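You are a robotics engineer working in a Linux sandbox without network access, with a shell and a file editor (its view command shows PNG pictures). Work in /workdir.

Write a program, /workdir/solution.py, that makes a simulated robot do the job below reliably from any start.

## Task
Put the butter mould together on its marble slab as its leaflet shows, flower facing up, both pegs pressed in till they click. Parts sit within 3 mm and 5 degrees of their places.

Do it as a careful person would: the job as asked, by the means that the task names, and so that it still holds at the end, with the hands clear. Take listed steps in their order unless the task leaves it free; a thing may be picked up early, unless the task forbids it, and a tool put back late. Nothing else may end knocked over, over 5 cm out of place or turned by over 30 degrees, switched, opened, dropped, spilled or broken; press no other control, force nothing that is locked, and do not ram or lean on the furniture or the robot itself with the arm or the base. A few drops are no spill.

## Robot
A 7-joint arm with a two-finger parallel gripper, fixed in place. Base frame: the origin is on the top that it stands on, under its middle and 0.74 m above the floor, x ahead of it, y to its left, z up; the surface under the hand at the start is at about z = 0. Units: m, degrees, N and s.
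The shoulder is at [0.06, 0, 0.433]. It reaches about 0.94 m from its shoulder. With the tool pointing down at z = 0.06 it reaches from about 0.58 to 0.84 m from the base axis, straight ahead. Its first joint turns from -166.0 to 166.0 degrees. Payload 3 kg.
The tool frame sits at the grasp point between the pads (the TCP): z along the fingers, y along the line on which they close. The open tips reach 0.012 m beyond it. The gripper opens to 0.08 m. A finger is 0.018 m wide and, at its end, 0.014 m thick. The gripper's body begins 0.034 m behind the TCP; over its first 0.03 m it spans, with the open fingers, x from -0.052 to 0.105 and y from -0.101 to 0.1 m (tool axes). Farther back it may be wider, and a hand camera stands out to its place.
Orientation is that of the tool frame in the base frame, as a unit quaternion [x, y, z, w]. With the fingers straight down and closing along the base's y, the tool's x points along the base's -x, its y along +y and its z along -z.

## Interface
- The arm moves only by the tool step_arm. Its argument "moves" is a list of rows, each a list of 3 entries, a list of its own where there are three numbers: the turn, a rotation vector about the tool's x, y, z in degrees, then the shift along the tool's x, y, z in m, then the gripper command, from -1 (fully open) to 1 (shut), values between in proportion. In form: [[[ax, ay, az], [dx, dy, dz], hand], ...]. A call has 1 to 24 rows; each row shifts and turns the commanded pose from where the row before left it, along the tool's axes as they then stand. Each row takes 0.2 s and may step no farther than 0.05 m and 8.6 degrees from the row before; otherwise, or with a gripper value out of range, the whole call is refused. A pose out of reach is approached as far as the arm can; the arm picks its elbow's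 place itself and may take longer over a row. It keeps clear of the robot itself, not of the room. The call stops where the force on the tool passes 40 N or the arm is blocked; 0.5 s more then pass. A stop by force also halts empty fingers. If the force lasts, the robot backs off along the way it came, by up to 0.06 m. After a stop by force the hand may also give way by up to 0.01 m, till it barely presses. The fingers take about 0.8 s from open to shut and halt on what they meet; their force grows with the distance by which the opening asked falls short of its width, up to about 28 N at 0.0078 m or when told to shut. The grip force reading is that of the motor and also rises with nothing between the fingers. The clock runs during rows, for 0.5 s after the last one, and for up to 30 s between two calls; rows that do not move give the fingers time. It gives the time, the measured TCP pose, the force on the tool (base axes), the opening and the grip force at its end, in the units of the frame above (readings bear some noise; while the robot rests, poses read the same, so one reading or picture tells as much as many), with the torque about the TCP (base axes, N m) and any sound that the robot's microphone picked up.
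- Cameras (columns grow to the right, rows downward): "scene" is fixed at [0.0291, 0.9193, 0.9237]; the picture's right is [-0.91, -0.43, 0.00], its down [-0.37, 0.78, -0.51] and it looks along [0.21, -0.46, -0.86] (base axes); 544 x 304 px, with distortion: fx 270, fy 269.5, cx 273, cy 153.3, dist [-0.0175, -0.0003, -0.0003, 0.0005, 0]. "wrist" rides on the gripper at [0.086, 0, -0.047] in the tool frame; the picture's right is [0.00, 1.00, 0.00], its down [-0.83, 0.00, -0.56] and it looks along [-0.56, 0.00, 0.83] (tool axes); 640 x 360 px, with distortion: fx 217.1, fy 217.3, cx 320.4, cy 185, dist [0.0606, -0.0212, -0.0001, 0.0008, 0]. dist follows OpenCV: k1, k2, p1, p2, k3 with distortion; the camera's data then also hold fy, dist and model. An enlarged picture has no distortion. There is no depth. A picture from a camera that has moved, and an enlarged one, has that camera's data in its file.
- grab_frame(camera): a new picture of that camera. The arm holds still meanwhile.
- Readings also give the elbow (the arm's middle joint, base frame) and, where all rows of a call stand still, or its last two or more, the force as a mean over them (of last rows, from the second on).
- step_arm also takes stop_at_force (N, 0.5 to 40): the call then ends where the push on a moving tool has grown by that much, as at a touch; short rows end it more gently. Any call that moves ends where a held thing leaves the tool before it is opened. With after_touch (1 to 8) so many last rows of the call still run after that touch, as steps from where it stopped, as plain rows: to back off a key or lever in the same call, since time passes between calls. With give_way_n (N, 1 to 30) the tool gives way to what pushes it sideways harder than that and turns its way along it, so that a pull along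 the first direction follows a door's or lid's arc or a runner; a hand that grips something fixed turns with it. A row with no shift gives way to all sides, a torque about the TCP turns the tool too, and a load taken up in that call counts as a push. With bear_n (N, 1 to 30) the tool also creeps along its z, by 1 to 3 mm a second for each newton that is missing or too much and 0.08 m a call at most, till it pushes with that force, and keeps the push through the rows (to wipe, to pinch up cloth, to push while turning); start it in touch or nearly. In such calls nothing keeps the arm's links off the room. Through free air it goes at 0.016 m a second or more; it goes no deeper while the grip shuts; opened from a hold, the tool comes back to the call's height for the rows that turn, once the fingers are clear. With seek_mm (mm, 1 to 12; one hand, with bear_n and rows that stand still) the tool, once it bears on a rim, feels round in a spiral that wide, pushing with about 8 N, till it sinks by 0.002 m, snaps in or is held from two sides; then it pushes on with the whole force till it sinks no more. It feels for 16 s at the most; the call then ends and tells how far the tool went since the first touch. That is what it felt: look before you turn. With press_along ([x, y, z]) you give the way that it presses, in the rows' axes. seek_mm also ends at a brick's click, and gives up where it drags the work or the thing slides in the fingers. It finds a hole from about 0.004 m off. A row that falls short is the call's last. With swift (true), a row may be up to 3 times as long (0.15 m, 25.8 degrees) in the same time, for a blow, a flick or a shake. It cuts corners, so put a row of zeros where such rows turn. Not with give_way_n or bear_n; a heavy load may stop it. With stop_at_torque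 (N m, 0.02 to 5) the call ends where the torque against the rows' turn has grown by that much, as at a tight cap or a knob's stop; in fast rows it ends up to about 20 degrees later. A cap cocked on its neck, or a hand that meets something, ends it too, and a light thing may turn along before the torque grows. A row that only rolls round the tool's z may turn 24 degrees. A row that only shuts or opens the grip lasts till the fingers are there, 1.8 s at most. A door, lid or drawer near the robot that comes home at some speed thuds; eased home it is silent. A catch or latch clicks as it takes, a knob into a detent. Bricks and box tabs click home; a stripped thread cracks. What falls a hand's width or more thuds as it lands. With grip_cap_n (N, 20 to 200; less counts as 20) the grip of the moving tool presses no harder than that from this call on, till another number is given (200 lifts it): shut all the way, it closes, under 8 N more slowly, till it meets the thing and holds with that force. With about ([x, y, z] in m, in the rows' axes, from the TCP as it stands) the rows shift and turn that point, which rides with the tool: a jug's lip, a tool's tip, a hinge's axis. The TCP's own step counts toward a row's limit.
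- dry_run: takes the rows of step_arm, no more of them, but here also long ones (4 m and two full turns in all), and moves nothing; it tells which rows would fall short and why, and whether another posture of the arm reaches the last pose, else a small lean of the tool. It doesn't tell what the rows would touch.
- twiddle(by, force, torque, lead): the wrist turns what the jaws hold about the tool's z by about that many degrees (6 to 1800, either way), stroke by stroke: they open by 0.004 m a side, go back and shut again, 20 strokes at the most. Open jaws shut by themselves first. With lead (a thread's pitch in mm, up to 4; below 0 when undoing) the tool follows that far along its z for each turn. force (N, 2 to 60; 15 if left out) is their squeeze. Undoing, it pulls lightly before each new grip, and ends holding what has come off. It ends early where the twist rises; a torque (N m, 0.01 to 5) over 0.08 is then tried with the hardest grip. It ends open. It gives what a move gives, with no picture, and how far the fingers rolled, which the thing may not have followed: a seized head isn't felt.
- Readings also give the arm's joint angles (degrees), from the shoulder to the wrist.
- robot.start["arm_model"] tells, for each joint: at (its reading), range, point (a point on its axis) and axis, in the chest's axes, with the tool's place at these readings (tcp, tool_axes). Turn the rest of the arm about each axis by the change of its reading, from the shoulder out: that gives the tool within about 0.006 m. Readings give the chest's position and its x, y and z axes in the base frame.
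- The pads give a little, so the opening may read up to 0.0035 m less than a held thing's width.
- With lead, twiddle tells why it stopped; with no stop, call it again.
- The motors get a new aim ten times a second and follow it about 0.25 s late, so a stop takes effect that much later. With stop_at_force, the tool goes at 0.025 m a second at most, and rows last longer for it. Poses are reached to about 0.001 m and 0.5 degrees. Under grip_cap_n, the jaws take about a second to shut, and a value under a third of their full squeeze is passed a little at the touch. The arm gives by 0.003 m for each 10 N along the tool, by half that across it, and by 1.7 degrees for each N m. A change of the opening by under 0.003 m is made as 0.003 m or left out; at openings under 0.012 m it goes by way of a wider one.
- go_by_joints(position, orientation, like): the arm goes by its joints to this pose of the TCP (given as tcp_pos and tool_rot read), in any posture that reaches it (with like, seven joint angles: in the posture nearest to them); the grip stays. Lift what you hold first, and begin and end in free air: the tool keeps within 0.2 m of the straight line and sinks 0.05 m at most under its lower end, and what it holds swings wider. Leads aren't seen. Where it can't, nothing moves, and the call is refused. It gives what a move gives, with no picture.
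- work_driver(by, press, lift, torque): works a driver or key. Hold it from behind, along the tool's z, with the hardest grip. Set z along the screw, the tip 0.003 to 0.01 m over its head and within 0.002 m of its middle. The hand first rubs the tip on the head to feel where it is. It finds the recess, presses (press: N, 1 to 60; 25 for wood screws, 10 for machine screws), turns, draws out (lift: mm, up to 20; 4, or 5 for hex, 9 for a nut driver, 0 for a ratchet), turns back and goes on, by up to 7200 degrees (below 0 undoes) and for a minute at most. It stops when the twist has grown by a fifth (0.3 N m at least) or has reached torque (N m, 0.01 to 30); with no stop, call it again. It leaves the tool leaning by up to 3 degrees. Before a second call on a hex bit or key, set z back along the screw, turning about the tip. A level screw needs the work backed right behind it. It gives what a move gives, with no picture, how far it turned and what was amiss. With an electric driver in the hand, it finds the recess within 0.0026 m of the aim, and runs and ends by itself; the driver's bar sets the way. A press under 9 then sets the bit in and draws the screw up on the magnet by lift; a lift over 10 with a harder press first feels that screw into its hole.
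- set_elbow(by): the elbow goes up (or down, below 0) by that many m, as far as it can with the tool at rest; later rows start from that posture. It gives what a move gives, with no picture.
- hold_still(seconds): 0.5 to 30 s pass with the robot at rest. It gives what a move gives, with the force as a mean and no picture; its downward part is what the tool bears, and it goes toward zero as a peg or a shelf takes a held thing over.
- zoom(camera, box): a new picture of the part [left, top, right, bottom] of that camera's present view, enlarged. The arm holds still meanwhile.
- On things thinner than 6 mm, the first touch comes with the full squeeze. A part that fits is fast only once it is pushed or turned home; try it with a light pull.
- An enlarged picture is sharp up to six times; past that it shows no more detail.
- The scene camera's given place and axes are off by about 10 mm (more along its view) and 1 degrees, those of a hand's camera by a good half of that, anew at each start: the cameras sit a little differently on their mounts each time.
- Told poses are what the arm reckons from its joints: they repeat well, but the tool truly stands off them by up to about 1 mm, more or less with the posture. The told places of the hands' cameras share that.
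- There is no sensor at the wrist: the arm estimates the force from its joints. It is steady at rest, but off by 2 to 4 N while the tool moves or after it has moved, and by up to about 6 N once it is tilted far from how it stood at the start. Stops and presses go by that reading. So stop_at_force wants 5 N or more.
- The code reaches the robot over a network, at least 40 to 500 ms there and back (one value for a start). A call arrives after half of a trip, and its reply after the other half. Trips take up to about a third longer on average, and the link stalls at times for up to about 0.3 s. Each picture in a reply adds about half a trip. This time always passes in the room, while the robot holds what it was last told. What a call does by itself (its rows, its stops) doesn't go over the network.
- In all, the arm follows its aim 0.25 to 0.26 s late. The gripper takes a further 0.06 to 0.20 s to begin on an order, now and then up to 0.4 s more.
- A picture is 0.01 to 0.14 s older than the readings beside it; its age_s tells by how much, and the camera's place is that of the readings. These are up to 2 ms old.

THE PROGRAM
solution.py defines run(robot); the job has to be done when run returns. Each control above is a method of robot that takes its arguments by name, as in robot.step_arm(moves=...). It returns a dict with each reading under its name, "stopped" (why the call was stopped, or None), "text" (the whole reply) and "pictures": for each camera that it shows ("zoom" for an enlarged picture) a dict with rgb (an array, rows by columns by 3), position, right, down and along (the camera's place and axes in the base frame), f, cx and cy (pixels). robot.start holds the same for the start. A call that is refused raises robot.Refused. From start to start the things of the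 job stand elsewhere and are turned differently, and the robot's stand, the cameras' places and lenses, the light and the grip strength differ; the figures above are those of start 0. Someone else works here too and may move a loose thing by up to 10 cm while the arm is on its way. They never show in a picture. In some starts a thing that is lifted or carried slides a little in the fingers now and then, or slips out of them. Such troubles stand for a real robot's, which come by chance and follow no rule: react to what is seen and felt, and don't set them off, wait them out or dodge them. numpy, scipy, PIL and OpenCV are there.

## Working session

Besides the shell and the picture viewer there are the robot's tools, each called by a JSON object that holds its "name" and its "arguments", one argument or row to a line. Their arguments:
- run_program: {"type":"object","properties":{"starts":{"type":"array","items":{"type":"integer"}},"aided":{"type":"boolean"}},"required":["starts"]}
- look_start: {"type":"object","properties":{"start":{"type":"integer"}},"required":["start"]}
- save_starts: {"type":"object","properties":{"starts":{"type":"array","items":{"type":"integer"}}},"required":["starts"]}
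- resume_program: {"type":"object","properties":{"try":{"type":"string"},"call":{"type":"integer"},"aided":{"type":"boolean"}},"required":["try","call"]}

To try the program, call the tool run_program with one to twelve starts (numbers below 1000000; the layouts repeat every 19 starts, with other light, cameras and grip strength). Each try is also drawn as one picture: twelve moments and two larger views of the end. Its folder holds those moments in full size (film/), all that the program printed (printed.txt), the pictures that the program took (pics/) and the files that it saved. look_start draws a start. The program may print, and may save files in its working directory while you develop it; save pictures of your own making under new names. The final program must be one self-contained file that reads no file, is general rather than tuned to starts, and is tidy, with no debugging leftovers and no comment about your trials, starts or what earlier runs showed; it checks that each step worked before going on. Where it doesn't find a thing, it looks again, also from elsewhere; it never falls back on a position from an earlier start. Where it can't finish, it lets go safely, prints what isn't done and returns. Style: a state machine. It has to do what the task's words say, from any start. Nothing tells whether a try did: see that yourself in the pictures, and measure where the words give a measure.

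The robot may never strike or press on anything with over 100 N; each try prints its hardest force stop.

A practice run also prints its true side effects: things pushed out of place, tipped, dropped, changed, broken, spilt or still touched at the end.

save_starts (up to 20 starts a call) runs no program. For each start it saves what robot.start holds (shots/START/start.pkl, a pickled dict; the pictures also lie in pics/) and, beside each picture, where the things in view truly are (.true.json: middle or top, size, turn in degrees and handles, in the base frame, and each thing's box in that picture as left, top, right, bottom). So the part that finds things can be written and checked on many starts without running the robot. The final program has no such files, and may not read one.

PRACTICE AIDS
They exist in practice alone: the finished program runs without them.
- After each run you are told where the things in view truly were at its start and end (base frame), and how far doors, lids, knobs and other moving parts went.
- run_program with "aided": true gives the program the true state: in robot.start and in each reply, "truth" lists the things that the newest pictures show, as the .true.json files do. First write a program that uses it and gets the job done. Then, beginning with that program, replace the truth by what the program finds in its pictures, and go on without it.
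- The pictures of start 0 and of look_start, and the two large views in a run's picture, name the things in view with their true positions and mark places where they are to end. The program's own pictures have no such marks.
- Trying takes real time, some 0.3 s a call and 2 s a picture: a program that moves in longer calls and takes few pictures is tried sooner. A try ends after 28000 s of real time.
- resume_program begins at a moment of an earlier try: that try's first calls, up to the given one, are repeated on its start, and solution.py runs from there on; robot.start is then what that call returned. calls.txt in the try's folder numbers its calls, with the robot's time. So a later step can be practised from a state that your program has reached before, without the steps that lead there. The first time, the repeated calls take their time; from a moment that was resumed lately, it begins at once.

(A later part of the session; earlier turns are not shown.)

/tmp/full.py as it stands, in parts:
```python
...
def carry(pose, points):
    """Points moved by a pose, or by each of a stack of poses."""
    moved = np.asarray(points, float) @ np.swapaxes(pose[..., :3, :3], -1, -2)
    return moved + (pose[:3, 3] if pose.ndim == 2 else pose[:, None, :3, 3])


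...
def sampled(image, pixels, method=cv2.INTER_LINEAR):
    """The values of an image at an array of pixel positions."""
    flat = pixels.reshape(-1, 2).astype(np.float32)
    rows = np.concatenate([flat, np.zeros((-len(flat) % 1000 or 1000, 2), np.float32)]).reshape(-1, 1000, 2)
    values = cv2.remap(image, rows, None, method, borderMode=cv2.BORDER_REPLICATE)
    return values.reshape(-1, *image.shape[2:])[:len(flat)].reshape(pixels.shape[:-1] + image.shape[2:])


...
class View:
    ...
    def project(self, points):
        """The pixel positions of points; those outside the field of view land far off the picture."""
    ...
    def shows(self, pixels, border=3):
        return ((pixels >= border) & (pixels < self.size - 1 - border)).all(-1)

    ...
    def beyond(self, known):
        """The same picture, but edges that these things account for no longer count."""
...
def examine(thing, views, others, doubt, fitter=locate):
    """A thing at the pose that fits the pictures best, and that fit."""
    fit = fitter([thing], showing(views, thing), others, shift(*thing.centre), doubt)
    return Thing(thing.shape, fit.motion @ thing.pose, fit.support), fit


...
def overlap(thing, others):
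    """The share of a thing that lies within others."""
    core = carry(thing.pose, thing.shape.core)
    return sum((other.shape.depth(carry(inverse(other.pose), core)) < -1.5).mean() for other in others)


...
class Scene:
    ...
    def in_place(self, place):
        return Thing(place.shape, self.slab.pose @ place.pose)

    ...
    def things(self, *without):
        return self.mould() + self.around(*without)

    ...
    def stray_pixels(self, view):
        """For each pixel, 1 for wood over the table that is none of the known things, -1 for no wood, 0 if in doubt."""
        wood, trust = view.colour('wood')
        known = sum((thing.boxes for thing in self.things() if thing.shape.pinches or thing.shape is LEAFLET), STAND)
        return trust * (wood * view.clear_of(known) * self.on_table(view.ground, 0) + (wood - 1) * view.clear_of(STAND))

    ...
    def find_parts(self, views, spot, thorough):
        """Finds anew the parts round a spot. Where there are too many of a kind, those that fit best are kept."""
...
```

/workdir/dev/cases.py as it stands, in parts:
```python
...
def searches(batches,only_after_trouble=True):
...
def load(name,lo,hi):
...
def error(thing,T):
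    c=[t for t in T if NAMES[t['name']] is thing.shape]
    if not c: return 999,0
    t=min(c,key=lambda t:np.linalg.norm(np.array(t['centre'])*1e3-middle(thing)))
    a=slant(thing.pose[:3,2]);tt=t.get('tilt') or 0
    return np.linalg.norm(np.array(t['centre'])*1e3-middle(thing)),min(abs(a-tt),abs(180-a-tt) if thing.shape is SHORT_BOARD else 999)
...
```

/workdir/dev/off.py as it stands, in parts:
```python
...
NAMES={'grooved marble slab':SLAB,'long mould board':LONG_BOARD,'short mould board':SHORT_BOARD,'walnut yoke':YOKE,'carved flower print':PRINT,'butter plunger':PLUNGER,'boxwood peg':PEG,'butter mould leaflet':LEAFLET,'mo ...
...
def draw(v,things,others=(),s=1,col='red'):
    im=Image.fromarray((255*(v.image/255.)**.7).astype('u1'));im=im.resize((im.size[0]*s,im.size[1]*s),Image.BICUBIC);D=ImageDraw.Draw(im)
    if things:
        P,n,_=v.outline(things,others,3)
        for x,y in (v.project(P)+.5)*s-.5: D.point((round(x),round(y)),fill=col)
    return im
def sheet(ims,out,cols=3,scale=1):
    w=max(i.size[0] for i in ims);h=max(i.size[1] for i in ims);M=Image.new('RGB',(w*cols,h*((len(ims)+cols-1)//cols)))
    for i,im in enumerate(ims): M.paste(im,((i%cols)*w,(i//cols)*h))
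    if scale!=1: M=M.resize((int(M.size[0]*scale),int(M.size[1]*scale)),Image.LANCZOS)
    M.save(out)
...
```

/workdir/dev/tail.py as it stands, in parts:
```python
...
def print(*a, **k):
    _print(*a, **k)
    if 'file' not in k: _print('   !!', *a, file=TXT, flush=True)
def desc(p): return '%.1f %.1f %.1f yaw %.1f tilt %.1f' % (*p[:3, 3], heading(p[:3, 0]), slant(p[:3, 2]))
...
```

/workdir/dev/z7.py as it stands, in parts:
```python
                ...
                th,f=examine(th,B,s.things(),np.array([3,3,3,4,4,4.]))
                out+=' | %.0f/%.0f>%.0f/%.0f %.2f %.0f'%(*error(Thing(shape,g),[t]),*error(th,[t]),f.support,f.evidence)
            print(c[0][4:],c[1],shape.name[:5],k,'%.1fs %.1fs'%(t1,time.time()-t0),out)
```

```bash
cat /tmp/bash_jobs.1000/9a88e38b3694/rc 2>/dev/null; pgrep -af z9.py; sort /tmp/o0 /tmp/o1 | cut -c1-220
```

```text
0
024 0 153 27s short 1/1(0.95) short 1/1(0.81) 
024 13 55 49s flowe 1/0(0.79) yoke 1/1(0.89) yoke 2/0(0.88) peg 1/0(0.81) peg 1/0(0.79) plung 1/0(0.84) 
024 13 62 69s flowe 1/2(0.81) yoke 1/0(0.89) yoke 1/1(0.88) plung 1/0(0.82) MISSED [('xwood peg', 0, 60), ('xwood peg', 0, 60)]
024 13 75 36s flowe 1/1(0.79) yoke 1/0(0.91) yoke 1/1(0.90) plung 2/0(0.86) MISSED [('xwood peg', 0, 60), ('xwood peg', 0, 60)]
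024 4 103 38s long  2/0(0.83) long  1/0(0.83) short 1/0(0.72) short 1/0(0.72) 
024 4 181 14s short 2/0(0.89) 
024 4 52 28s flowe 2/1(0.78) yoke 1/1(0.92) yoke 2/1(0.90) peg 2/0(0.83) peg 2/1(0.75) plung 2/0(0.87) 
024 8 75 24s long  1/0(0.86) long  1/0(0.82) short 1/0(0.79) short 1/1(0.74) 
024 9 177 43s long  2/3(0.64) MISSED [('lnut yoke', 9, 91)]
024 9 191 48s long  1/0(0.63) MISSED [('lnut yoke', 10, 91)]
024 9 197 28s yoke 2/1(0.81) peg 2/0(0.81) peg 2/0(0.81) plung 1/0(0.91) 
024 9 303 14s  MISSED [('lnut yoke', 143, 44)]
024 9 310 18s  MISSED [('lnut yoke', 143, 44)]
025 15 111 31s long  2/0(0.79) short 3/1(0.93) short 2/0(0.74) 
025 15 124 32s long  2/0(0.86) short 2/0(0.94) short 2/0(0.74) 
025 15 297 18s plung 2/0(0.90) MISSED [('lnut yoke', 9, 92)]
025 15 305 17s plung 2/0(0.87) MISSED [('lnut yoke', 9, 92)]
025 15 312 20s peg 1/0(0.81) plung 2/0(0.91) MISSED [('lnut yoke', 9, 92)]
025 15 352 13s  MISSED [('lnut yoke', 9, 92)]
025 15 60 38s flowe 1/0(0.80) plung 2/0(0.91) 
025 18 243 10s yoke 1/1(0.94) peg 1/1(0.81) peg 1/0(0.76) plung 2/0(0.86) 
025 22 93 20s long  1/0(0.82) short 1/0(0.79) short 1/0(0.78) 
025 26 51 29s flowe 1/1(0.80) yoke 1/0(0.91) yoke 1/0(0.82) peg 1/0(0.86) peg 1/0(0.78) plung 1/0(0.89) 
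025 37 241 22s long  2/0(0.77) 
025 37 94 34s long  2/0(0.81) long  2/0(0.74) short 2/1(0.85) short 4/1(0.68) 
025 5 182 10s yoke 2/1(0.81) peg 2/0(0.81) peg 2/0(0.73) plung 2/1(0.79) 
025 9 88 17s long  1/0(0.79) short 2/0(0.87) short 2/0(0.87) 
026 39 120 33s long  1/0(0.83) long  1/0(0.81) short 3/0(0.91) short 1/1(0.72) 
026 39 154 31s long  1/0(0.76) short 2/0(0.91) short 1/0(0.83) 
026 39 258 15s yoke 2/0(0.82) MISSED [('xwood peg', 0, 60), ('xwood peg', 0, 60)]
026 39 282 7s  
026 39 289 17s plung 1/0(0.88) 
026 39 298 14s  
026 39 309 29s yoke 2/2(0.94) peg 6/6(0.85)!! 
026 39 406 11s plung 1/0(0.86) 
026 39 415 7s  
026 39 424 11s  
026 39 433 1s  
026 39 439 12s  
026 45 271 18s plung 1/0(0.82) 
026 51 112 30s long  1/0(0.79) short 2/1(0.91) short 1/1(0.74) 
026 53 100 19s long  1/0(0.76) short 1/1(0.82) short 1/2(0.79) 
026 53 109 16s long  1/0(0.78) short 1/0(0.76) short 1/1(0.74) 
026 56 165 21s short 2/1(0.74) short 3/1(0.72) 
026 56 223 8s yoke 2/1(0.91) yoke 3/2(0.89) peg 1/0(0.81) peg 2/0(0.77) 
028 39 206 26s short 2/0(0.84) short 1/0(0.84) 
028 39 227 16s short 276/1(0.63)!! 
028 39 278 10s short 123/0(0.76)!! 
028 39 89 24s flowe 2/1(0.80) yoke 2/0(0.87) yoke 2/1(0.75) peg 1/0(0.86) peg 1/0(0.85) 
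028 57 304 9s peg 1/0(0.76) plung 1/0(0.88) 
028 57 314 13s  
028 57 338 11s  MISSED [('xwood peg', 4, 76)]
028 57 647 15s yoke 1/0(0.91) 
028 57 658 15s yoke 1/0(0.94) 
028 57 684 15s yoke 1/0(0.90) 
028 57 716 9s  
028 57 722 10s  
028 57 753 12s  
028 57 779 13s peg 81/76(0.70)!! plung 1/0(0.84) 
028 57 786 9s peg 74/74(0.62)!! 
028 59 252 40s yoke 2/13(0.82)!! peg 1/0(0.80) plung 1/0(0.88) MISSED [('xwood peg', 0, 60)]
028 59 261 14s peg 281/42(0.66)!! 
028 59 284 12s yoke 1/1(0.86) peg 1/0(0.84) peg 1/0(0.82) plung 2/0(0.93) 
028 65 106 32s long  1/0(0.86) short 2/0(0.91) short 1/2(0.78) 
028 65 145 24s short 1/0(0.77) short 1/0(0.66) 
028 65 97 24s long  1/0(0.79) short 0/0(0.86) short 1/0(0.83) 
028 73 200 22s yoke 1/0(0.87) peg 1/0(0.83) peg 1/0(0.76) plung 1/0(0.80) 
028 73 212 20s yoke 1/2(0.87) peg 1/0(0.81) peg 1/0(0.75) plung 1/0(0.83) 
028 73 262 15s yoke 2/0(0.81) 
028 74 182 17s short 2/0(0.83) 
028 74 234 21s short 2/1(0.81) 
028 74 250 18s short 2/0(0.77) 
028 74 94 26s long  2/0(0.76) long  1/0(0.75) short 2/0(0.81) short 2/0(0.78) 
```

```bash
cd /workdir/dev; cat > z10.py <<'E'
from cases import *
import full
allc={(c[0],c[1]):c for c in searches(['024','025','026','028'])}
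ims=[]
for a in sys.argv[1:]:
    n,k=a.split(':');c=allc[(n.replace('_','_start'),int(k))]
    j,V,spot,T=load(*c);s=j.scene
    near=[t for t in T if np.linalg.norm((np.array(t['centre'])*1e3-spot)[:2])<190 and min([error(s.in_place(p),[t])[0] for p in s.filled],default=99)>20]
    s.loose=[p for p in s.loose if error(p,T)[0]<30 or np.linalg.norm((p.centre-spot)[:2])>170 and not any(NAMES[t['name']] is p.shape and (t.get('tilt') or 0)>5 for t in near)]
    old=list(s.loose)
    s.find_parts(V,spot,True)
    new=[p for p in s.loose if p not in old]
    for p in new:
        O=s.things(p);B=[v.beyond(O) for v in V];_,f=examine(p,B,O,np.ones(6),refine)
        st=[]
        keep=s.loose;s.loose=[q for q in keep if q is not p]
        for v in V:
            w=s.stray_pixels(v);pts=carry(p.pose,p.shape.core);px=v.project(pts);x=sampled(w,px)*v.shows(px);st.append('%.2f/%.2f'%(np.maximum(x,0).mean(),np.minimum(x,0).mean()))
        s.loose=keep
        print(a,p.shape.name,desc(p.pose),'err %.0f'%error(p,T)[0],'%.2f %.0f'%(f.support,f.evidence),'overlap %.2f'%overlap(p,O),st)
    ims+=[draw(v,new,s.things(*new)) for v in V]
sheet(ims,'/tmp/%s.png'%('a' if len(sys.argv)%2 else 'b'),3,.8)
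E
(python z10.py 028_39:227 028_39:278 028_57:779 028_59:261 > /tmp/o0 2>&1 & sleep 3; python z10.py 024_13:75 026_39:258 028_59:252 > /tmp/o1 2>&1; wait); cat /tmp/o0 /tmp/o1
```

```text
028_39:227 short board 205.1 68.5 6.4 yaw 93.9 tilt 1.0 err 276 0.63 11 overlap 0.19 ['0.00/-0.00', '0.00/-0.03', '0.04/-0.01']
028_39:278 short board 202.2 80.1 6.5 yaw 93.8 tilt 0.4 err 123 0.73 15 overlap 0.18 ['0.01/0.00', '0.00/-0.00', '0.06/-0.00']
028_57:779 peg 205.5 448.7 25.8 yaw 157.5 tilt 75.5 err 81 0.67 19 overlap 0.02 ['0.00/0.00', '0.33/0.00', '0.00/0.00']
028_57:779 plunger -41.2 470.1 -0.6 yaw 101.8 tilt 0.2 err 1 0.84 120 overlap 0.00 ['1.00/0.00', '0.91/0.00', '1.00/0.00']
028_59:261 peg 461.1 411.9 77.4 yaw 159.3 tilt 42.4 err 281 0.65 17 overlap 0.00 ['0.00/0.00', '0.00/-0.01', '0.00/0.00']
024_13:75 flower print 141.3 -283.5 15.9 yaw 67.3 tilt 17.9 err 1 0.79 178 overlap 0.00 ['0.97/0.00', '0.96/0.00', '0.97/0.00']
024_13:75 yoke 31.1 -380.9 4.1 yaw 68.2 tilt 5.1 err 1 0.91 113 overlap 0.00 ['0.96/-0.02', '0.98/-0.02', '1.00/0.00']
024_13:75 yoke 78.0 -319.2 7.6 yaw 134.5 tilt 0.7 err 1 0.90 97 overlap 0.00 ['1.00/0.00', '1.00/0.00', '0.99/0.00']
024_13:75 plunger 200.3 -304.5 7.4 yaw 44.3 tilt 0.1 err 2 0.80 101 overlap 0.00 ['0.96/0.00', '0.93/-0.00', '0.94/-0.00']
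026_39:258 yoke 224.1 -80.7 7.4 yaw 20.0 tilt 0.2 err 2 0.81 78 overlap 0.00 ['1.00/0.00', '0.98/-0.00', '0.98/-0.01']
028_59:252 yoke 270.7 137.3 19.9 yaw 0.5 tilt 102.6 err 2 0.82 84 overlap 0.00 ['0.99/0.00', '0.93/-0.03', '0.93/-0.04']
028_59:252 peg 359.9 133.2 7.4 yaw 0.3 tilt 0.3 err 1 0.77 24 overlap 0.12 ['0.94/-0.06', '0.90/-0.06', '0.63/-0.06']
028_59:252 plunger 340.4 279.9 7.6 yaw 91.9 tilt 0.3 err 1 0.88 97 overlap 0.00 ['0.98/-0.00', '0.33/0.00', '0.93/0.00']
```

View /tmp/a.png

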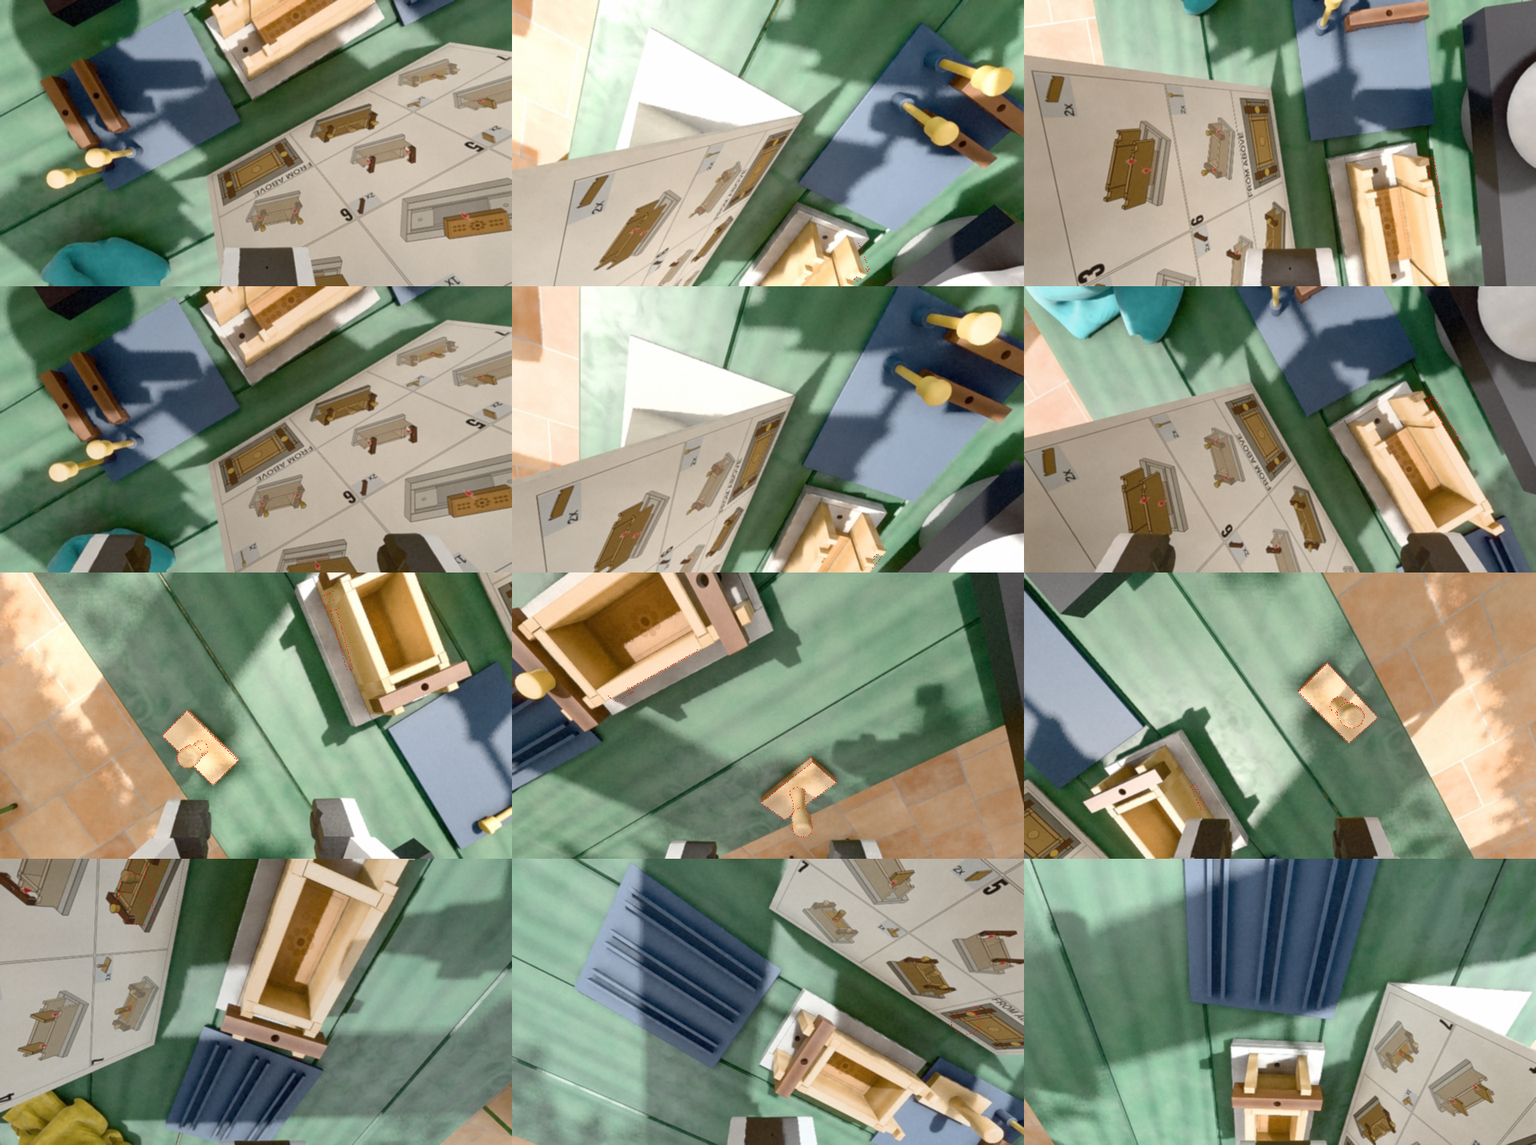

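View /tmp/b.png

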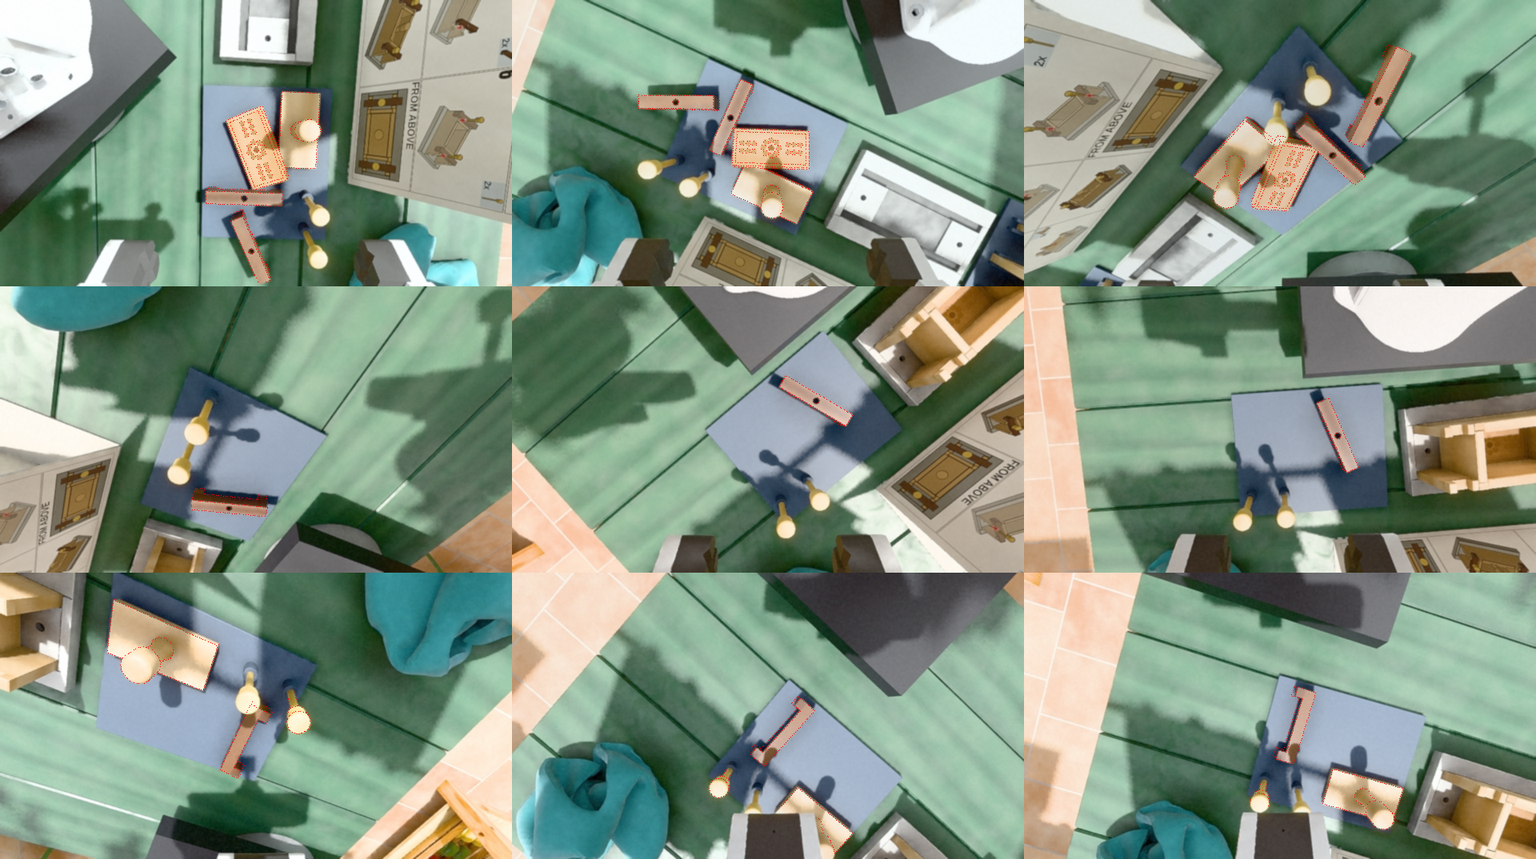

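```bash
cd /workdir && ls src dev bak && wc -l src/*.py && cat mk.sh && cat src/f_scene.py
```

```text
bak:
src_0040
src_0230_first_working
src_024
src_025
src_025b
src_026
src_028
src_032pre
src_2130
src_2140
src_pre_e2

dev:
bp.py
cases.py
collect.py
e1.py
e10.py
e11.py
e12.py
e2.py
e3.py
e4.py
e5.py
e6.py
e7.py
e8.py
e9.py
exp_head.py
grid.py
k1.py
k2.py
k3.py
k4.py
k5.py
k6.py
keep.sh
kin0.py
lg.sh
lib0.py
lib1.py
lint.py
m_rack.py
m_slab.py
meas.py
off.py
probe_hand.py
rect.py
sm.sh
sub.py
t1.py
t10.py
t11.py
t12.py
t13.py
t14.py
t15.py
t2.py
t3.py
t4.py
t5.py
t6.py
t7.py
t8.py
t9.py
tail.py
th_slab.pkl
tr.py
u1.py
u2.py
u3.py
u4.py
u5.py
u6.py
v0.py
v1.py
v2.py
v3.py
v4.py
v5.py
w1.py
w2.py
w3.py
w4.py
w5.py
w6.py
w7.py
w8.py
x1.py
x2.py
x3.py
y1.py
y2.py
y3.py
y4.py
y5.py
y6.py
y7.py
z1.py
z10.py
z2.py
z3.py
z4.py
z5.py
z6.py
z7.py
z8.py
z9.py

src:
a_base.py
b_shapes.py
c_arm.py
d_vision.py
d_vision_find.py
e_route.py
f_scene.py
g_plan.py
h_job.py
   253 src/a_base.py
   264 src/b_shapes.py
   114 src/c_arm.py
   320 src/d_vision.py
   173 src/d_vision_find.py
   104 src/e_route.py
   231 src/f_scene.py
   190 src/g_plan.py
   479 src/h_job.py
  2128 total
#!/bin/bash
# mk.sh dev | final
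cd /workdir
if [ "$1" = final ]; then cat src/*.py > solution.py; else cat src/*.py dev/tail.py > solution.py; fi
python -c "import ast;ast.parse(open('solution.py').read())" && wc -l solution.py


# ---------------------------------------------------------------------------------------- scene

FENCE = Boxes.around([block((40, 400), 1500, (0, 1200))])
STANDS = {PEG: HOLDER, LONG_BOARD: RAILS, SHORT_BOARD: RAILS}


def overview(views, colour, cell, height):
    """The hull of a colour over all that the arm can reach."""
    return Hull(views, colour, (-300, -950, 4), (1000, 950, height), cell)


class Scene:
    """What is known about the table and the things on it. The places of the mould are in the slab's frame."""

    def __init__(self):
        self.places = [Thing(shape, seat) for shape, seats in STEPS for seat in seats]
        self.slab, self.filled, self.unpressed, self.loose, self.fixtures, self.fences = None, [], [], [], [], []
        self.unknown = Boxes.around([block(1200, 1200, (0, 280))])
        self.ground = self.table = self.bare = None

    @property
    def empty(self):
        return [place for place in self.places if place not in self.filled]

    @property
    def missing(self):
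        """The shapes of the parts that have not been found."""
        shapes = [place.shape for place in self.empty]
        for part in self.loose:
            with suppress(ValueError):
                shapes.remove(part.shape)
        return shapes

    def in_place(self, place):
        return Thing(place.shape, self.slab.pose @ place.pose)

    @property
    def next_places(self):
        """The empty places of the present step of the leaflet."""
        return [place for place in self.empty if place.shape is self.empty[0].shape]

    @property
    def litter(self):
        """The loose parts that lie on the slab."""
        room = Boxes.around([block(100, 42, (24, 200))])
        return [part for part in self.loose if room.clearance(self.slab.pose[None], part.boxes)[0] < 0]

    def covers(self, part):
        """The loose parts that are in the way as a part is lifted."""
        way = np.array([shift(z=rise) @ part.pose for rise in (10, 20, 35)])
        return [other for other in self.loose if other is not part and part.shape.boxes.clearance(way, other.boxes).min() < -3]

    def uncovered(self, parts):
        """Those parts that lie free, or else those that have to go first to free them."""
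        for _ in STEPS:
            free = [part for part in parts if not self.covers(part)]
            if free or not parts:
                return free
            parts = self.covers(parts[0])
        return parts

    def rests_on(self, upper, lower):
        """Whether the part of one place keeps that of another from being taken out."""
        later = self.places.index(upper) > self.places.index(lower) and upper.shape is not lower.shape
        return later and (lower.shape not in (YOKE, PEG) or apart(upper.pose, lower.pose)[0] < 60)

    def locked(self, place):
        """Whether a peg that has clicked holds the part of a place fast."""
        return any(other.shape is PEG and other not in self.unpressed and (other is place or self.rests_on(other, place))
                   for other in self.filled)

    def vacate(self, place):
        """Takes a place as empty, and all that rests on its part as loose."""
        upper = [other for other in self.filled if self.rests_on(other, place)]
        self.loose += map(self.in_place, upper)
        self.filled, self.unpressed = ([other for other in places if other not in (place, *upper)]
                                       for places in (self.filled, self.unpressed))

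    def mould(self, without=None):
        return [self.slab, *(self.in_place(place) for place in self.filled if place is not without)] if self.slab else []

    def around(self, *without):
        """The things that are not part of the mould."""
        return [thing for thing in self.fixtures + self.loose if thing not in without]

    def things(self, *without):
        return self.mould() + self.around(*without)

    def obstacles(self, *without):
        return sum((thing.boxes for thing in self.things(*without)), FIXED + self.unknown)

    @property
    def empty_holders(self):
        return [holder for holder in self.fixtures if holder.shape is HOLDER
                and all(np.linalg.norm((part.centre - holder.centre)[:2]) > 15 for part in self.loose)]

    def count(self, shape):
        return sum(thing.shape is shape for thing in self.fixtures)

    def find_slab(self, views):
        """Finds the slab with what is on it in wide pictures, each taken alone, as the camera's mount may not be known yet."""
        guesses = overview(views, 'white', 8, 60).guesses(SLAB, 5)
        fits = []
        for pose in (guess @ half for guess in guesses for half in SLAB.symmetries[:1 + bool(self.filled)]):
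            mould = [Thing(SLAB, pose), *(Thing(place.shape, pose @ place.pose) for place in self.filled)]
            fits += [(pose, locate(mould, [view], [], shift(*mould[0].centre), np.array([12, 12, 7, .6, .6, 5])))
                     for view in views if view.shows(view.project(mould[0].centre), 30)]
        fits = [(pose, fit) for pose, fit in fits if fit.support > .55]
        if not fits:
            raise SlabLost('the slab was not found')
        pose, fit = max(fits, key=lambda pair: pair[1].evidence)
        self.slab = Thing(SLAB, fit.motion @ pose)

    def find_fixtures(self, views):
        for shape, number, cell, height in ((LEAFLET, 1, 16, 320), (TRAY, 2, 6, 9)):
            if self.count(shape) < number:
                hull = overview(views, shape.colour, cell, height)
                for thing in self.fixtures:
                    hull.remove(thing)
                wanted = [shape] * (number - self.count(shape))
                self.fixtures += recognise(wanted, hull, views, self.things(), partial(hull.guesses, count=4 + 2 * number), .5)

    def map_table(self, views):
        """Finds the table's top, the bare part of it, and what stands on it besides the known things.

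        What is beyond its far edges is not known, so they get fences.
        """
        green, blue = (overview(views, colour, 10, 5) for colour in ('green', 'blue'))
        self.ground, self.bare = green.points[:, :, 0], green.filled[..., 0] > .7
        _, patches, sizes, _ = cv2.connectedComponentsWithStats(cv2.morphologyEx(self.bare.astype(np.uint8), cv2.MORPH_OPEN, np.ones((5, 5))))
        areas = sizes[:, cv2.CC_STAT_AREA] * (np.arange(len(sizes)) > 0)
        points = np.concatenate([self.ground[areas[patches] > areas.max() / 10],
                                 *(carry(thing.pose, thing.shape.corners) for thing in self.things())])
        middle, size, yaw = cv2.minAreaRect(points[:, :2].astype(np.float32))
        self.table = shift(*middle) @ spin(yaw * Z), np.array(size) / 2
        edges = [self.table[0] @ spin(90 * side * Z) @ shift(size[side % 2] / 2) for side in range(4)]
        self.fences = [FENCE.moved(edge) for edge in edges if inverse(edge)[0, 3] < -350]
        odd = self.on_table(self.ground, 0) & ((green.share + blue.share < .3) & (green.seeing > 1))[..., 0]
        odd = cv2.morphologyEx(odd.astype(np.uint8), cv2.MORPH_OPEN, np.ones((5, 5)))[::3, ::3] > 0
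        height = 120 if self.count(LEAFLET) else 280
        cells = np.array([shift(x, y, height / 2) for x, y, _ in self.ground[::3, ::3][odd]]).reshape(-1, 4, 4)
        self.unknown = Boxes(cells, np.tile((20, 20, height / 2), (len(cells), 1)))
        self.explain()

    def room_at(self, points, *without):
        """How far places on the table are from the known things and the robot's stand."""
        known = sum((thing.boxes for thing in self.things(*without)), STAND)
        posts = np.array([shift(*point[:2]) for point in points]).reshape(-1, 4, 4)
        return Boxes.around([block(1, 1, (1, 120))]).clearance(posts, known, 160)

    def explain(self):
        """Drops those unknown obstacles that have turned out to be known things."""
        still = self.room_at(self.unknown.poses[:, :3, 3]) > 45
        self.unknown = Boxes(self.unknown.poses[still], self.unknown.halves[still])

    def on_table(self, points, inset):
        pose, half = self.table
        return (np.abs(carry(inverse(pose), points)[..., :2]) < half - inset).all(-1)

    def stray_wood(self, hull, margin):
        """Leaves in a hull only what is over the table and is none of the known things."""
        hull.filled *= self.on_table(hull.points, 2 * margin)
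        for thing in self.things():
            if thing.shape.colour != 'blue':
                hull.remove(thing, margin if thing.shape is not LEAFLET else 15)
        return hull

    def wood_spots(self, views):
        """The places where the pictures show wood that is not accounted for, those near the slab first."""
        hull = self.stray_wood(overview(views, 'wood', 10, 35), 12)
        amount = cv2.GaussianBlur(hull.filled.max(2), (0, 0), 6)
        spots = hull.points[:, :, -1][(amount == cv2.dilate(amount, np.ones((21, 21)))) & (amount > .006)]
        return sorted(spots, key=lambda spot: np.linalg.norm(spot - self.slab.centre))

    def note_stand(self, part):
        """Until the first part is placed, a board or peg that is upright on a tray shows where its stand is."""
        stand = STANDS.get(part.shape)
        in_stand = stand and slant(part.pose[:3, 2]) < 5 and abs(part.pose[2, 3] - 8) < 3 and not self.filled
        if in_stand and all(apart(other.pose, part.pose)[0] > 20 for other in self.fixtures if other.shape is stand):
            self.fixtures.append(Thing(stand, part.pose.copy()))

    def stray_pixels(self, view):
        """For each pixel, 1 for wood over the table that is none of the known things, -1 for no wood, 0 if in doubt."""
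        wood, trust = view.colour('wood')
        known = sum((thing.boxes for thing in self.things() if thing.shape.pinches or thing.shape is LEAFLET), STAND)
        return trust * (wood * view.clear_of(known) * self.on_table(view.ground, 0) + (wood - 1) * view.clear_of(STAND))

    def fallen(self, shape, lumps, views):
        """Guesses at the pose of a part that may lie anyhow in one of these lumps of wood."""
        votes, others = [self.stray_pixels(view) for view in views], self.things()
        return [examine(Thing(shape, pose), views, others, np.array([4, 4, 4, 7, 7, 7.]))[0].pose
                for cells in lumps for pose in tumbled(shape, cells, views, votes, 5)]

    def find_parts(self, views, spot, thorough):
        """Finds anew the parts round a spot. Where there are too many of a kind, those that fit best are kept."""
        former = [part for part in self.loose if np.linalg.norm((part.centre - spot)[:2]) < 170]
        self.loose = [part for part in self.loose if part not in former]
        hull = self.stray_wood(Hull(views, 'wood', (*spot[:2] - 240, 2), (*spot[:2] + 240, 150), 4), 3)
        wanted = [place.shape for place in self.empty]

        def standing(shape):
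            return [part.pose for part in former if part.shape is shape] + hull.guesses(shape, 4 + 2 * wanted.count(shape))

        def anyhow(shape):
            return standing(shape) + self.fallen(shape, hull.lumps(spot)[:3], views)

        for guesses, least in ((standing, .72), (anyhow, .6)) if thorough else ((standing, .6),):
            found = recognise(wanted if guesses is standing else self.missing, hull, views, self.things(), guesses, least)
            for part in found:
                part.pose = settled(part, views, self.things() + [other for other in found if other is not part]).pose
                self.note_stand(part)
            parts = sorted(self.loose + found, key=lambda part: -part.support)
            self.loose = [part for shape in dict.fromkeys(wanted)
                          for part in [part for part in parts if part.shape is shape][:wanted.count(shape)]]
        self.explain()

    def free_spots(self, part):
        """A few bare places, well within reach, where a part may be put down."""
        points = self.ground[::2, ::2][self.bare[::2, ::2]] * (1, 1, 0)
        room = cv2.distanceTransform(self.bare.astype(np.uint8), cv2.DIST_L2, 5)[::2, ::2][self.bare[::2, ::2]] * 10
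        room = np.minimum(room + 20, self.room_at(points, part))
        merit = (room - .5 * np.abs(np.linalg.norm((points - SHOULDER)[:, :2], axis=1) - 480)
                 - .1 * np.linalg.norm(points - part.centre, axis=1))
        merit[room < 45 + part.shape.size.max() / 4] = -np.inf
        spots = []
        while len(spots) < 3 and merit.max(initial=-np.inf) > -np.inf:
            spots.append(points[merit.argmax()])
            merit[np.linalg.norm(points - spots[-1], axis=1) < 130] = -np.inf
        return spots
```

```bash
cd /workdir && cat src/d_vision_find.py
```

```text
# ---------------------------------------------------------------------------- finding of things

class Hull:
    """A grid of the cells of space that have a given colour in all pictures that show them."""

    def __init__(self, views, colour, low, high, cell):
        self.low, self.cell = np.array(low, float), cell
        self.points = np.stack(np.meshgrid(*(np.arange(a, b, cell) for a, b in zip(low, high)), indexing='ij'), -1)
        agreeing, self.seeing = np.zeros((2,) + self.points.shape[:3], np.float32)
        for view in views:
            pixels = view.project(self.points)
            fits, trust = view.colour(colour)
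            weight = sampled(trust, pixels) * view.shows(pixels, 0)
            agreeing += weight * sampled(cv2.dilate(fits, np.ones((3, 3))), pixels)
            self.seeing += weight
        self.share = agreeing / (self.seeing + 1e-3)
        self.filled = ramp(self.share, .55, .95) * ramp(self.seeing, .5, 1.5)

    def holds(self, thing):
        """The share of a thing that lies in filled cells."""
        cells = np.round((carry(thing.pose, thing.shape.core) - self.low) / self.cell).astype(int)
        return self.filled[tuple(np.clip(cells, 0, np.array(self.filled.shape) - 1).T)].mean()

    def remove(self, thing, margin=3.):
        near = np.linalg.norm(self.points - thing.centre, axis=-1) < np.linalg.norm(thing.shape.size) + margin
        near &= self.filled > 0
        self.filled[near] *= thing.shape.depth(carry(inverse(thing.pose), self.points[near])) > margin

    def lumps(self, spot):
        """The filled cells, in groups that hang together, those nearest to a spot first."""
        count, labels = cv2.connectedComponents((self.filled.max(2) > .5).astype(np.uint8))
        lumps = [self.points[(labels == label)[..., None] & (self.filled > .5)] for label in range(1, count)]
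        return sorted((cells for cells in lumps if len(cells) > 25), key=lambda cells: np.linalg.norm(cells - spot, axis=1).min())

    def guesses(self, shape, count):
        """The likeliest poses of a shape that stands upright; a part is taken to stand on a tray."""
        margin, foot = int(np.linalg.norm(shape.size) * .8 / self.cell) + 5, 6 * bool(shape.pinches)
        filled = np.pad(self.filled, margin)
        strides = np.array(filled.strides) // filled.itemsize
        layer = int(np.clip((foot + shape.centre[2] - self.low[2]) / self.cell, 0, self.filled.shape[2] - 1))
        cells = np.argwhere(cv2.dilate(self.filled[..., layer], np.ones((3, 3))) > .5)
        index = (np.column_stack([cells, np.zeros(len(cells), int)]) + margin) @ strides
        heights = shape.rind[:, 2] + foot
        rind = shape.rind[(heights > 0) & (heights < self.points[..., 2].max() + self.cell)][:140]
        scores, poses = [], []
        for yaw in range(0, 360 if shape is LEAFLET else 1 if shape.round else 180, 6):
            pose = spin(yaw * Z) @ shift(*foot * Z - shape.centre * (1, 1, 0))
            steps = (np.round((carry(pose, points) - self.low * Z) / self.cell).astype(int) for points in (shape.core, rind))
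            inside, outside = (filled.ravel()[index[:, None] + step @ strides].mean(1) for step in steps)
            score = inside ** 2 - .7 * outside
            for i in np.argsort(-score)[:60]:
                scores.append(score[i])
                poses.append(shift(*self.low[:2] + self.cell * cells[i]) @ pose)
        scores, poses, chosen = np.array(scores), np.array(poses), []
        while len(chosen) < count and scores.max(initial=0) > .1:
            chosen.append(poses[scores.argmax()])
            distance, angle = misfit(shape, poses, chosen[-1])
            scores[(distance < 2 * rough_doubt(shape)[0]) & (angle < 13)] = 0
        return [pose @ spin(turn * Z) for pose in chosen for turn in ((0, 180) if len(shape.symmetries) == 1 else (0,))]


def tumbled(shape, cells, views, votes, count):
    """The poses, turned anyhow, in which a shape best covers the stray wood round some cells in the pictures."""
    random = np.random.default_rng(0)
    middles, turned = random.choice(cells, 2000), Rotation.random(2000, random)
    for spread in (12, 8, 5, 3, 2, 1):
        poses = twisted(np.hstack([middles - turned.apply(shape.centre), turned.as_rotvec(degrees=True)]))
        points = carry(poses, shape.skin)
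        scores = -ramp(points[..., 2], 0, -6).sum(1)
        for view, wood in zip(views, votes):
            facing = turned.apply(unit(view.camera[:3, 3] - middles), inverse=True) @ shape.outwards.T
            pixels = view.project(points)
            scores += (np.maximum(facing, 0) * sampled(wood, pixels) * view.shows(pixels)).sum(1)
        best = []
        while len(best) < (3 * spread + count):
            best.append(scores.argmax())
            distance, angle = misfit(shape, poses, poses[best[-1]])
            scores[(distance < 12) & (angle < 20)] -= 1e3
        parents = np.repeat(best, 40)
        noise = random.normal(0, spread, (len(parents), 6)) * (np.arange(len(parents)) % 40 > 0)[:, None]
        middles, turned = middles[parents] + noise[:, :3] / 2, Rotation.from_rotvec(noise[:, 3:], degrees=True) * turned[parents]
    return list(poses[best[:count]])


def rough_doubt(shape):
    """The doubt about the pose of a thing that has only been guessed."""
    return np.array([*[5 + shape.size.max() / 25] * 2, *((3, 2.5, 2.5) if shape.pinches else (1, .2, .2)), 5])


def misfit(shape, poses, other):
    """How far poses of a shape are from another, as a distance and an angle, allowing for its symmetry."""
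    steps = inverse(other) @ poses
    distance = np.linalg.norm(steps[..., :3, :3] @ shape.centre + steps[..., :3, 3] - shape.centre, axis=-1)
    cosine = (np.einsum('...ij,kji->...k', steps[..., :3, :3], shape.symmetries[:, :3, :3]).max(-1) - 1) / 2
    return distance, np.degrees(np.arccos(np.clip(steps[..., 2, 2] if shape.round else cosine, -1, 1)))


def showing(views, thing, count=4):
    """The pictures that show a part best; for a big thing, all of them."""
    if not thing.shape.pinches:
        return views
    points = carry(thing.pose, thing.shape.core)
    worth = np.array([view.shows(view.project(points)).mean() ** 2 * view.sharpness(thing.centre) for view in views])
    return [views[i] for i in np.argsort(-worth)[:count] if worth[i] >= .25 * worth.max()]


def examine(thing, views, others, doubt, fitter=locate):
    """A thing at the pose that fits the pictures best, and that fit."""
    fit = fitter([thing], showing(views, thing), others, shift(*thing.centre), doubt)
    return Thing(thing.shape, fit.motion @ thing.pose, fit.support), fit


def settled(thing, views, others):
    """The best fit among the ways in which a thing may fill the same box: as found, level or, given several sides, askew."""
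    shape, middle = thing.shape, shift(z=thing.shape.size[2] / 2)
    halves = [middle @ spin(180 * axis) @ inverse(middle) for axis in (X, Y, Z)]
    poses = [thing.pose] + [thing.pose @ half for half in halves if misfit(shape, half, np.eye(4))[1] > 90]
    ups = np.concatenate([shape.symmetries[:, :3, :3] @ stance[2, :3] for stance in shape.stances(6)])
    for pose in list(poses):
        up = min(ups @ pose[:3, :3].T, key=slant)
        if 1 < slant(up) < 15:
            poses.append(shift(*thing.centre) @ spin(swing(up, Z)) @ shift(*-thing.centre) @ pose)
    fits = [examine(Thing(shape, pose), views, others, rough_doubt(shape), refine) for pose in poses]
    best, fit = max(fits, key=lambda found: found[1].evidence + 6 * found[0].pose[2, 2])
    if len(views) > 1:
        askew, other = examine(best, views, others, np.array([3, 3, 4, 12, 12, 3.]))
        if other.evidence > max(fit.evidence + 12, fit.evidence * 1.1):
            return askew
    return best


def leaned(peg, view):
    """A held peg, leaned between the pads so that its tip lies where the shaft's colour ends in a picture."""
    scale, (top, tip) = view.sharpness(peg.pose[:3, 3]), view.project(carry(peg.pose, [55 * Z, 0 * Z]))
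    along = unit(tip - top)
    steps = np.arange(0, np.linalg.norm(tip - top) + 25 * scale, .25)
    colours = sampled(view.image, top + steps[:, None, None] * along + grid((-scale, 0, scale)) * along[::-1] * (-1, 1)).mean(1)
    light = np.log(colours + 12)
    change = light[20:] - light[:-20]
    brighter = change.mean(1)
    strength = np.linalg.norm(change - brighter[:, None], axis=1) + .12 * np.abs(brighter)
    first = np.argmax((strength[:-2] > min(.12, .6 * strength.max())) & (strength[:-2] >= strength[2:]))
    leans = view.tool @ twisted(np.arange(-20, 20, .05)[:, None] * np.eye(6)[4]) @ inverse(view.tool) @ peg.pose
    ends = ((view.project(carry(leans, PEG.corners[PEG.corners[:, 2] < 2])) - top) @ along).max(1)
    return Thing(PEG, leans[np.abs(ends - steps[first + 11]).argmin()])


def overlap(thing, others):
    """The share of a thing that lies within others."""
    core = carry(thing.pose, thing.shape.core)
    return sum((other.shape.depth(carry(inverse(other.pose), core)) < -1.5).mean() for other in others)


def recognise(wanted, hull, views, known, guesses, least):
    """Things of the wanted shapes that a hull holds and that edges of their own in the pictures bear out so well."""
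    wanted, found, views = list(wanted), [], [view.beyond(known) for view in views]
    while wanted:
        missing = len(wanted)
        fits = [examine(Thing(shape, pose), views, known + found, rough_doubt(shape))
                for shape in dict.fromkeys(wanted) for pose in guesses(shape)]
        for thing, _ in sorted(fits, key=lambda pair: -pair[1].evidence):
            share, others = .6 if thing.shape.pinches else .3, known + found
            if thing.shape in wanted and thing.support > least and hull.holds(thing) > share and overlap(thing, others) < .2:
                if examine(thing, views, others, np.ones(6), refine)[0].support > least:
                    wanted.remove(thing.shape)
                    found.append(thing)
                    hull.remove(thing)
                    views = [view.beyond([thing]) for view in views]
        if len(wanted) == missing:
            break
    return found
```

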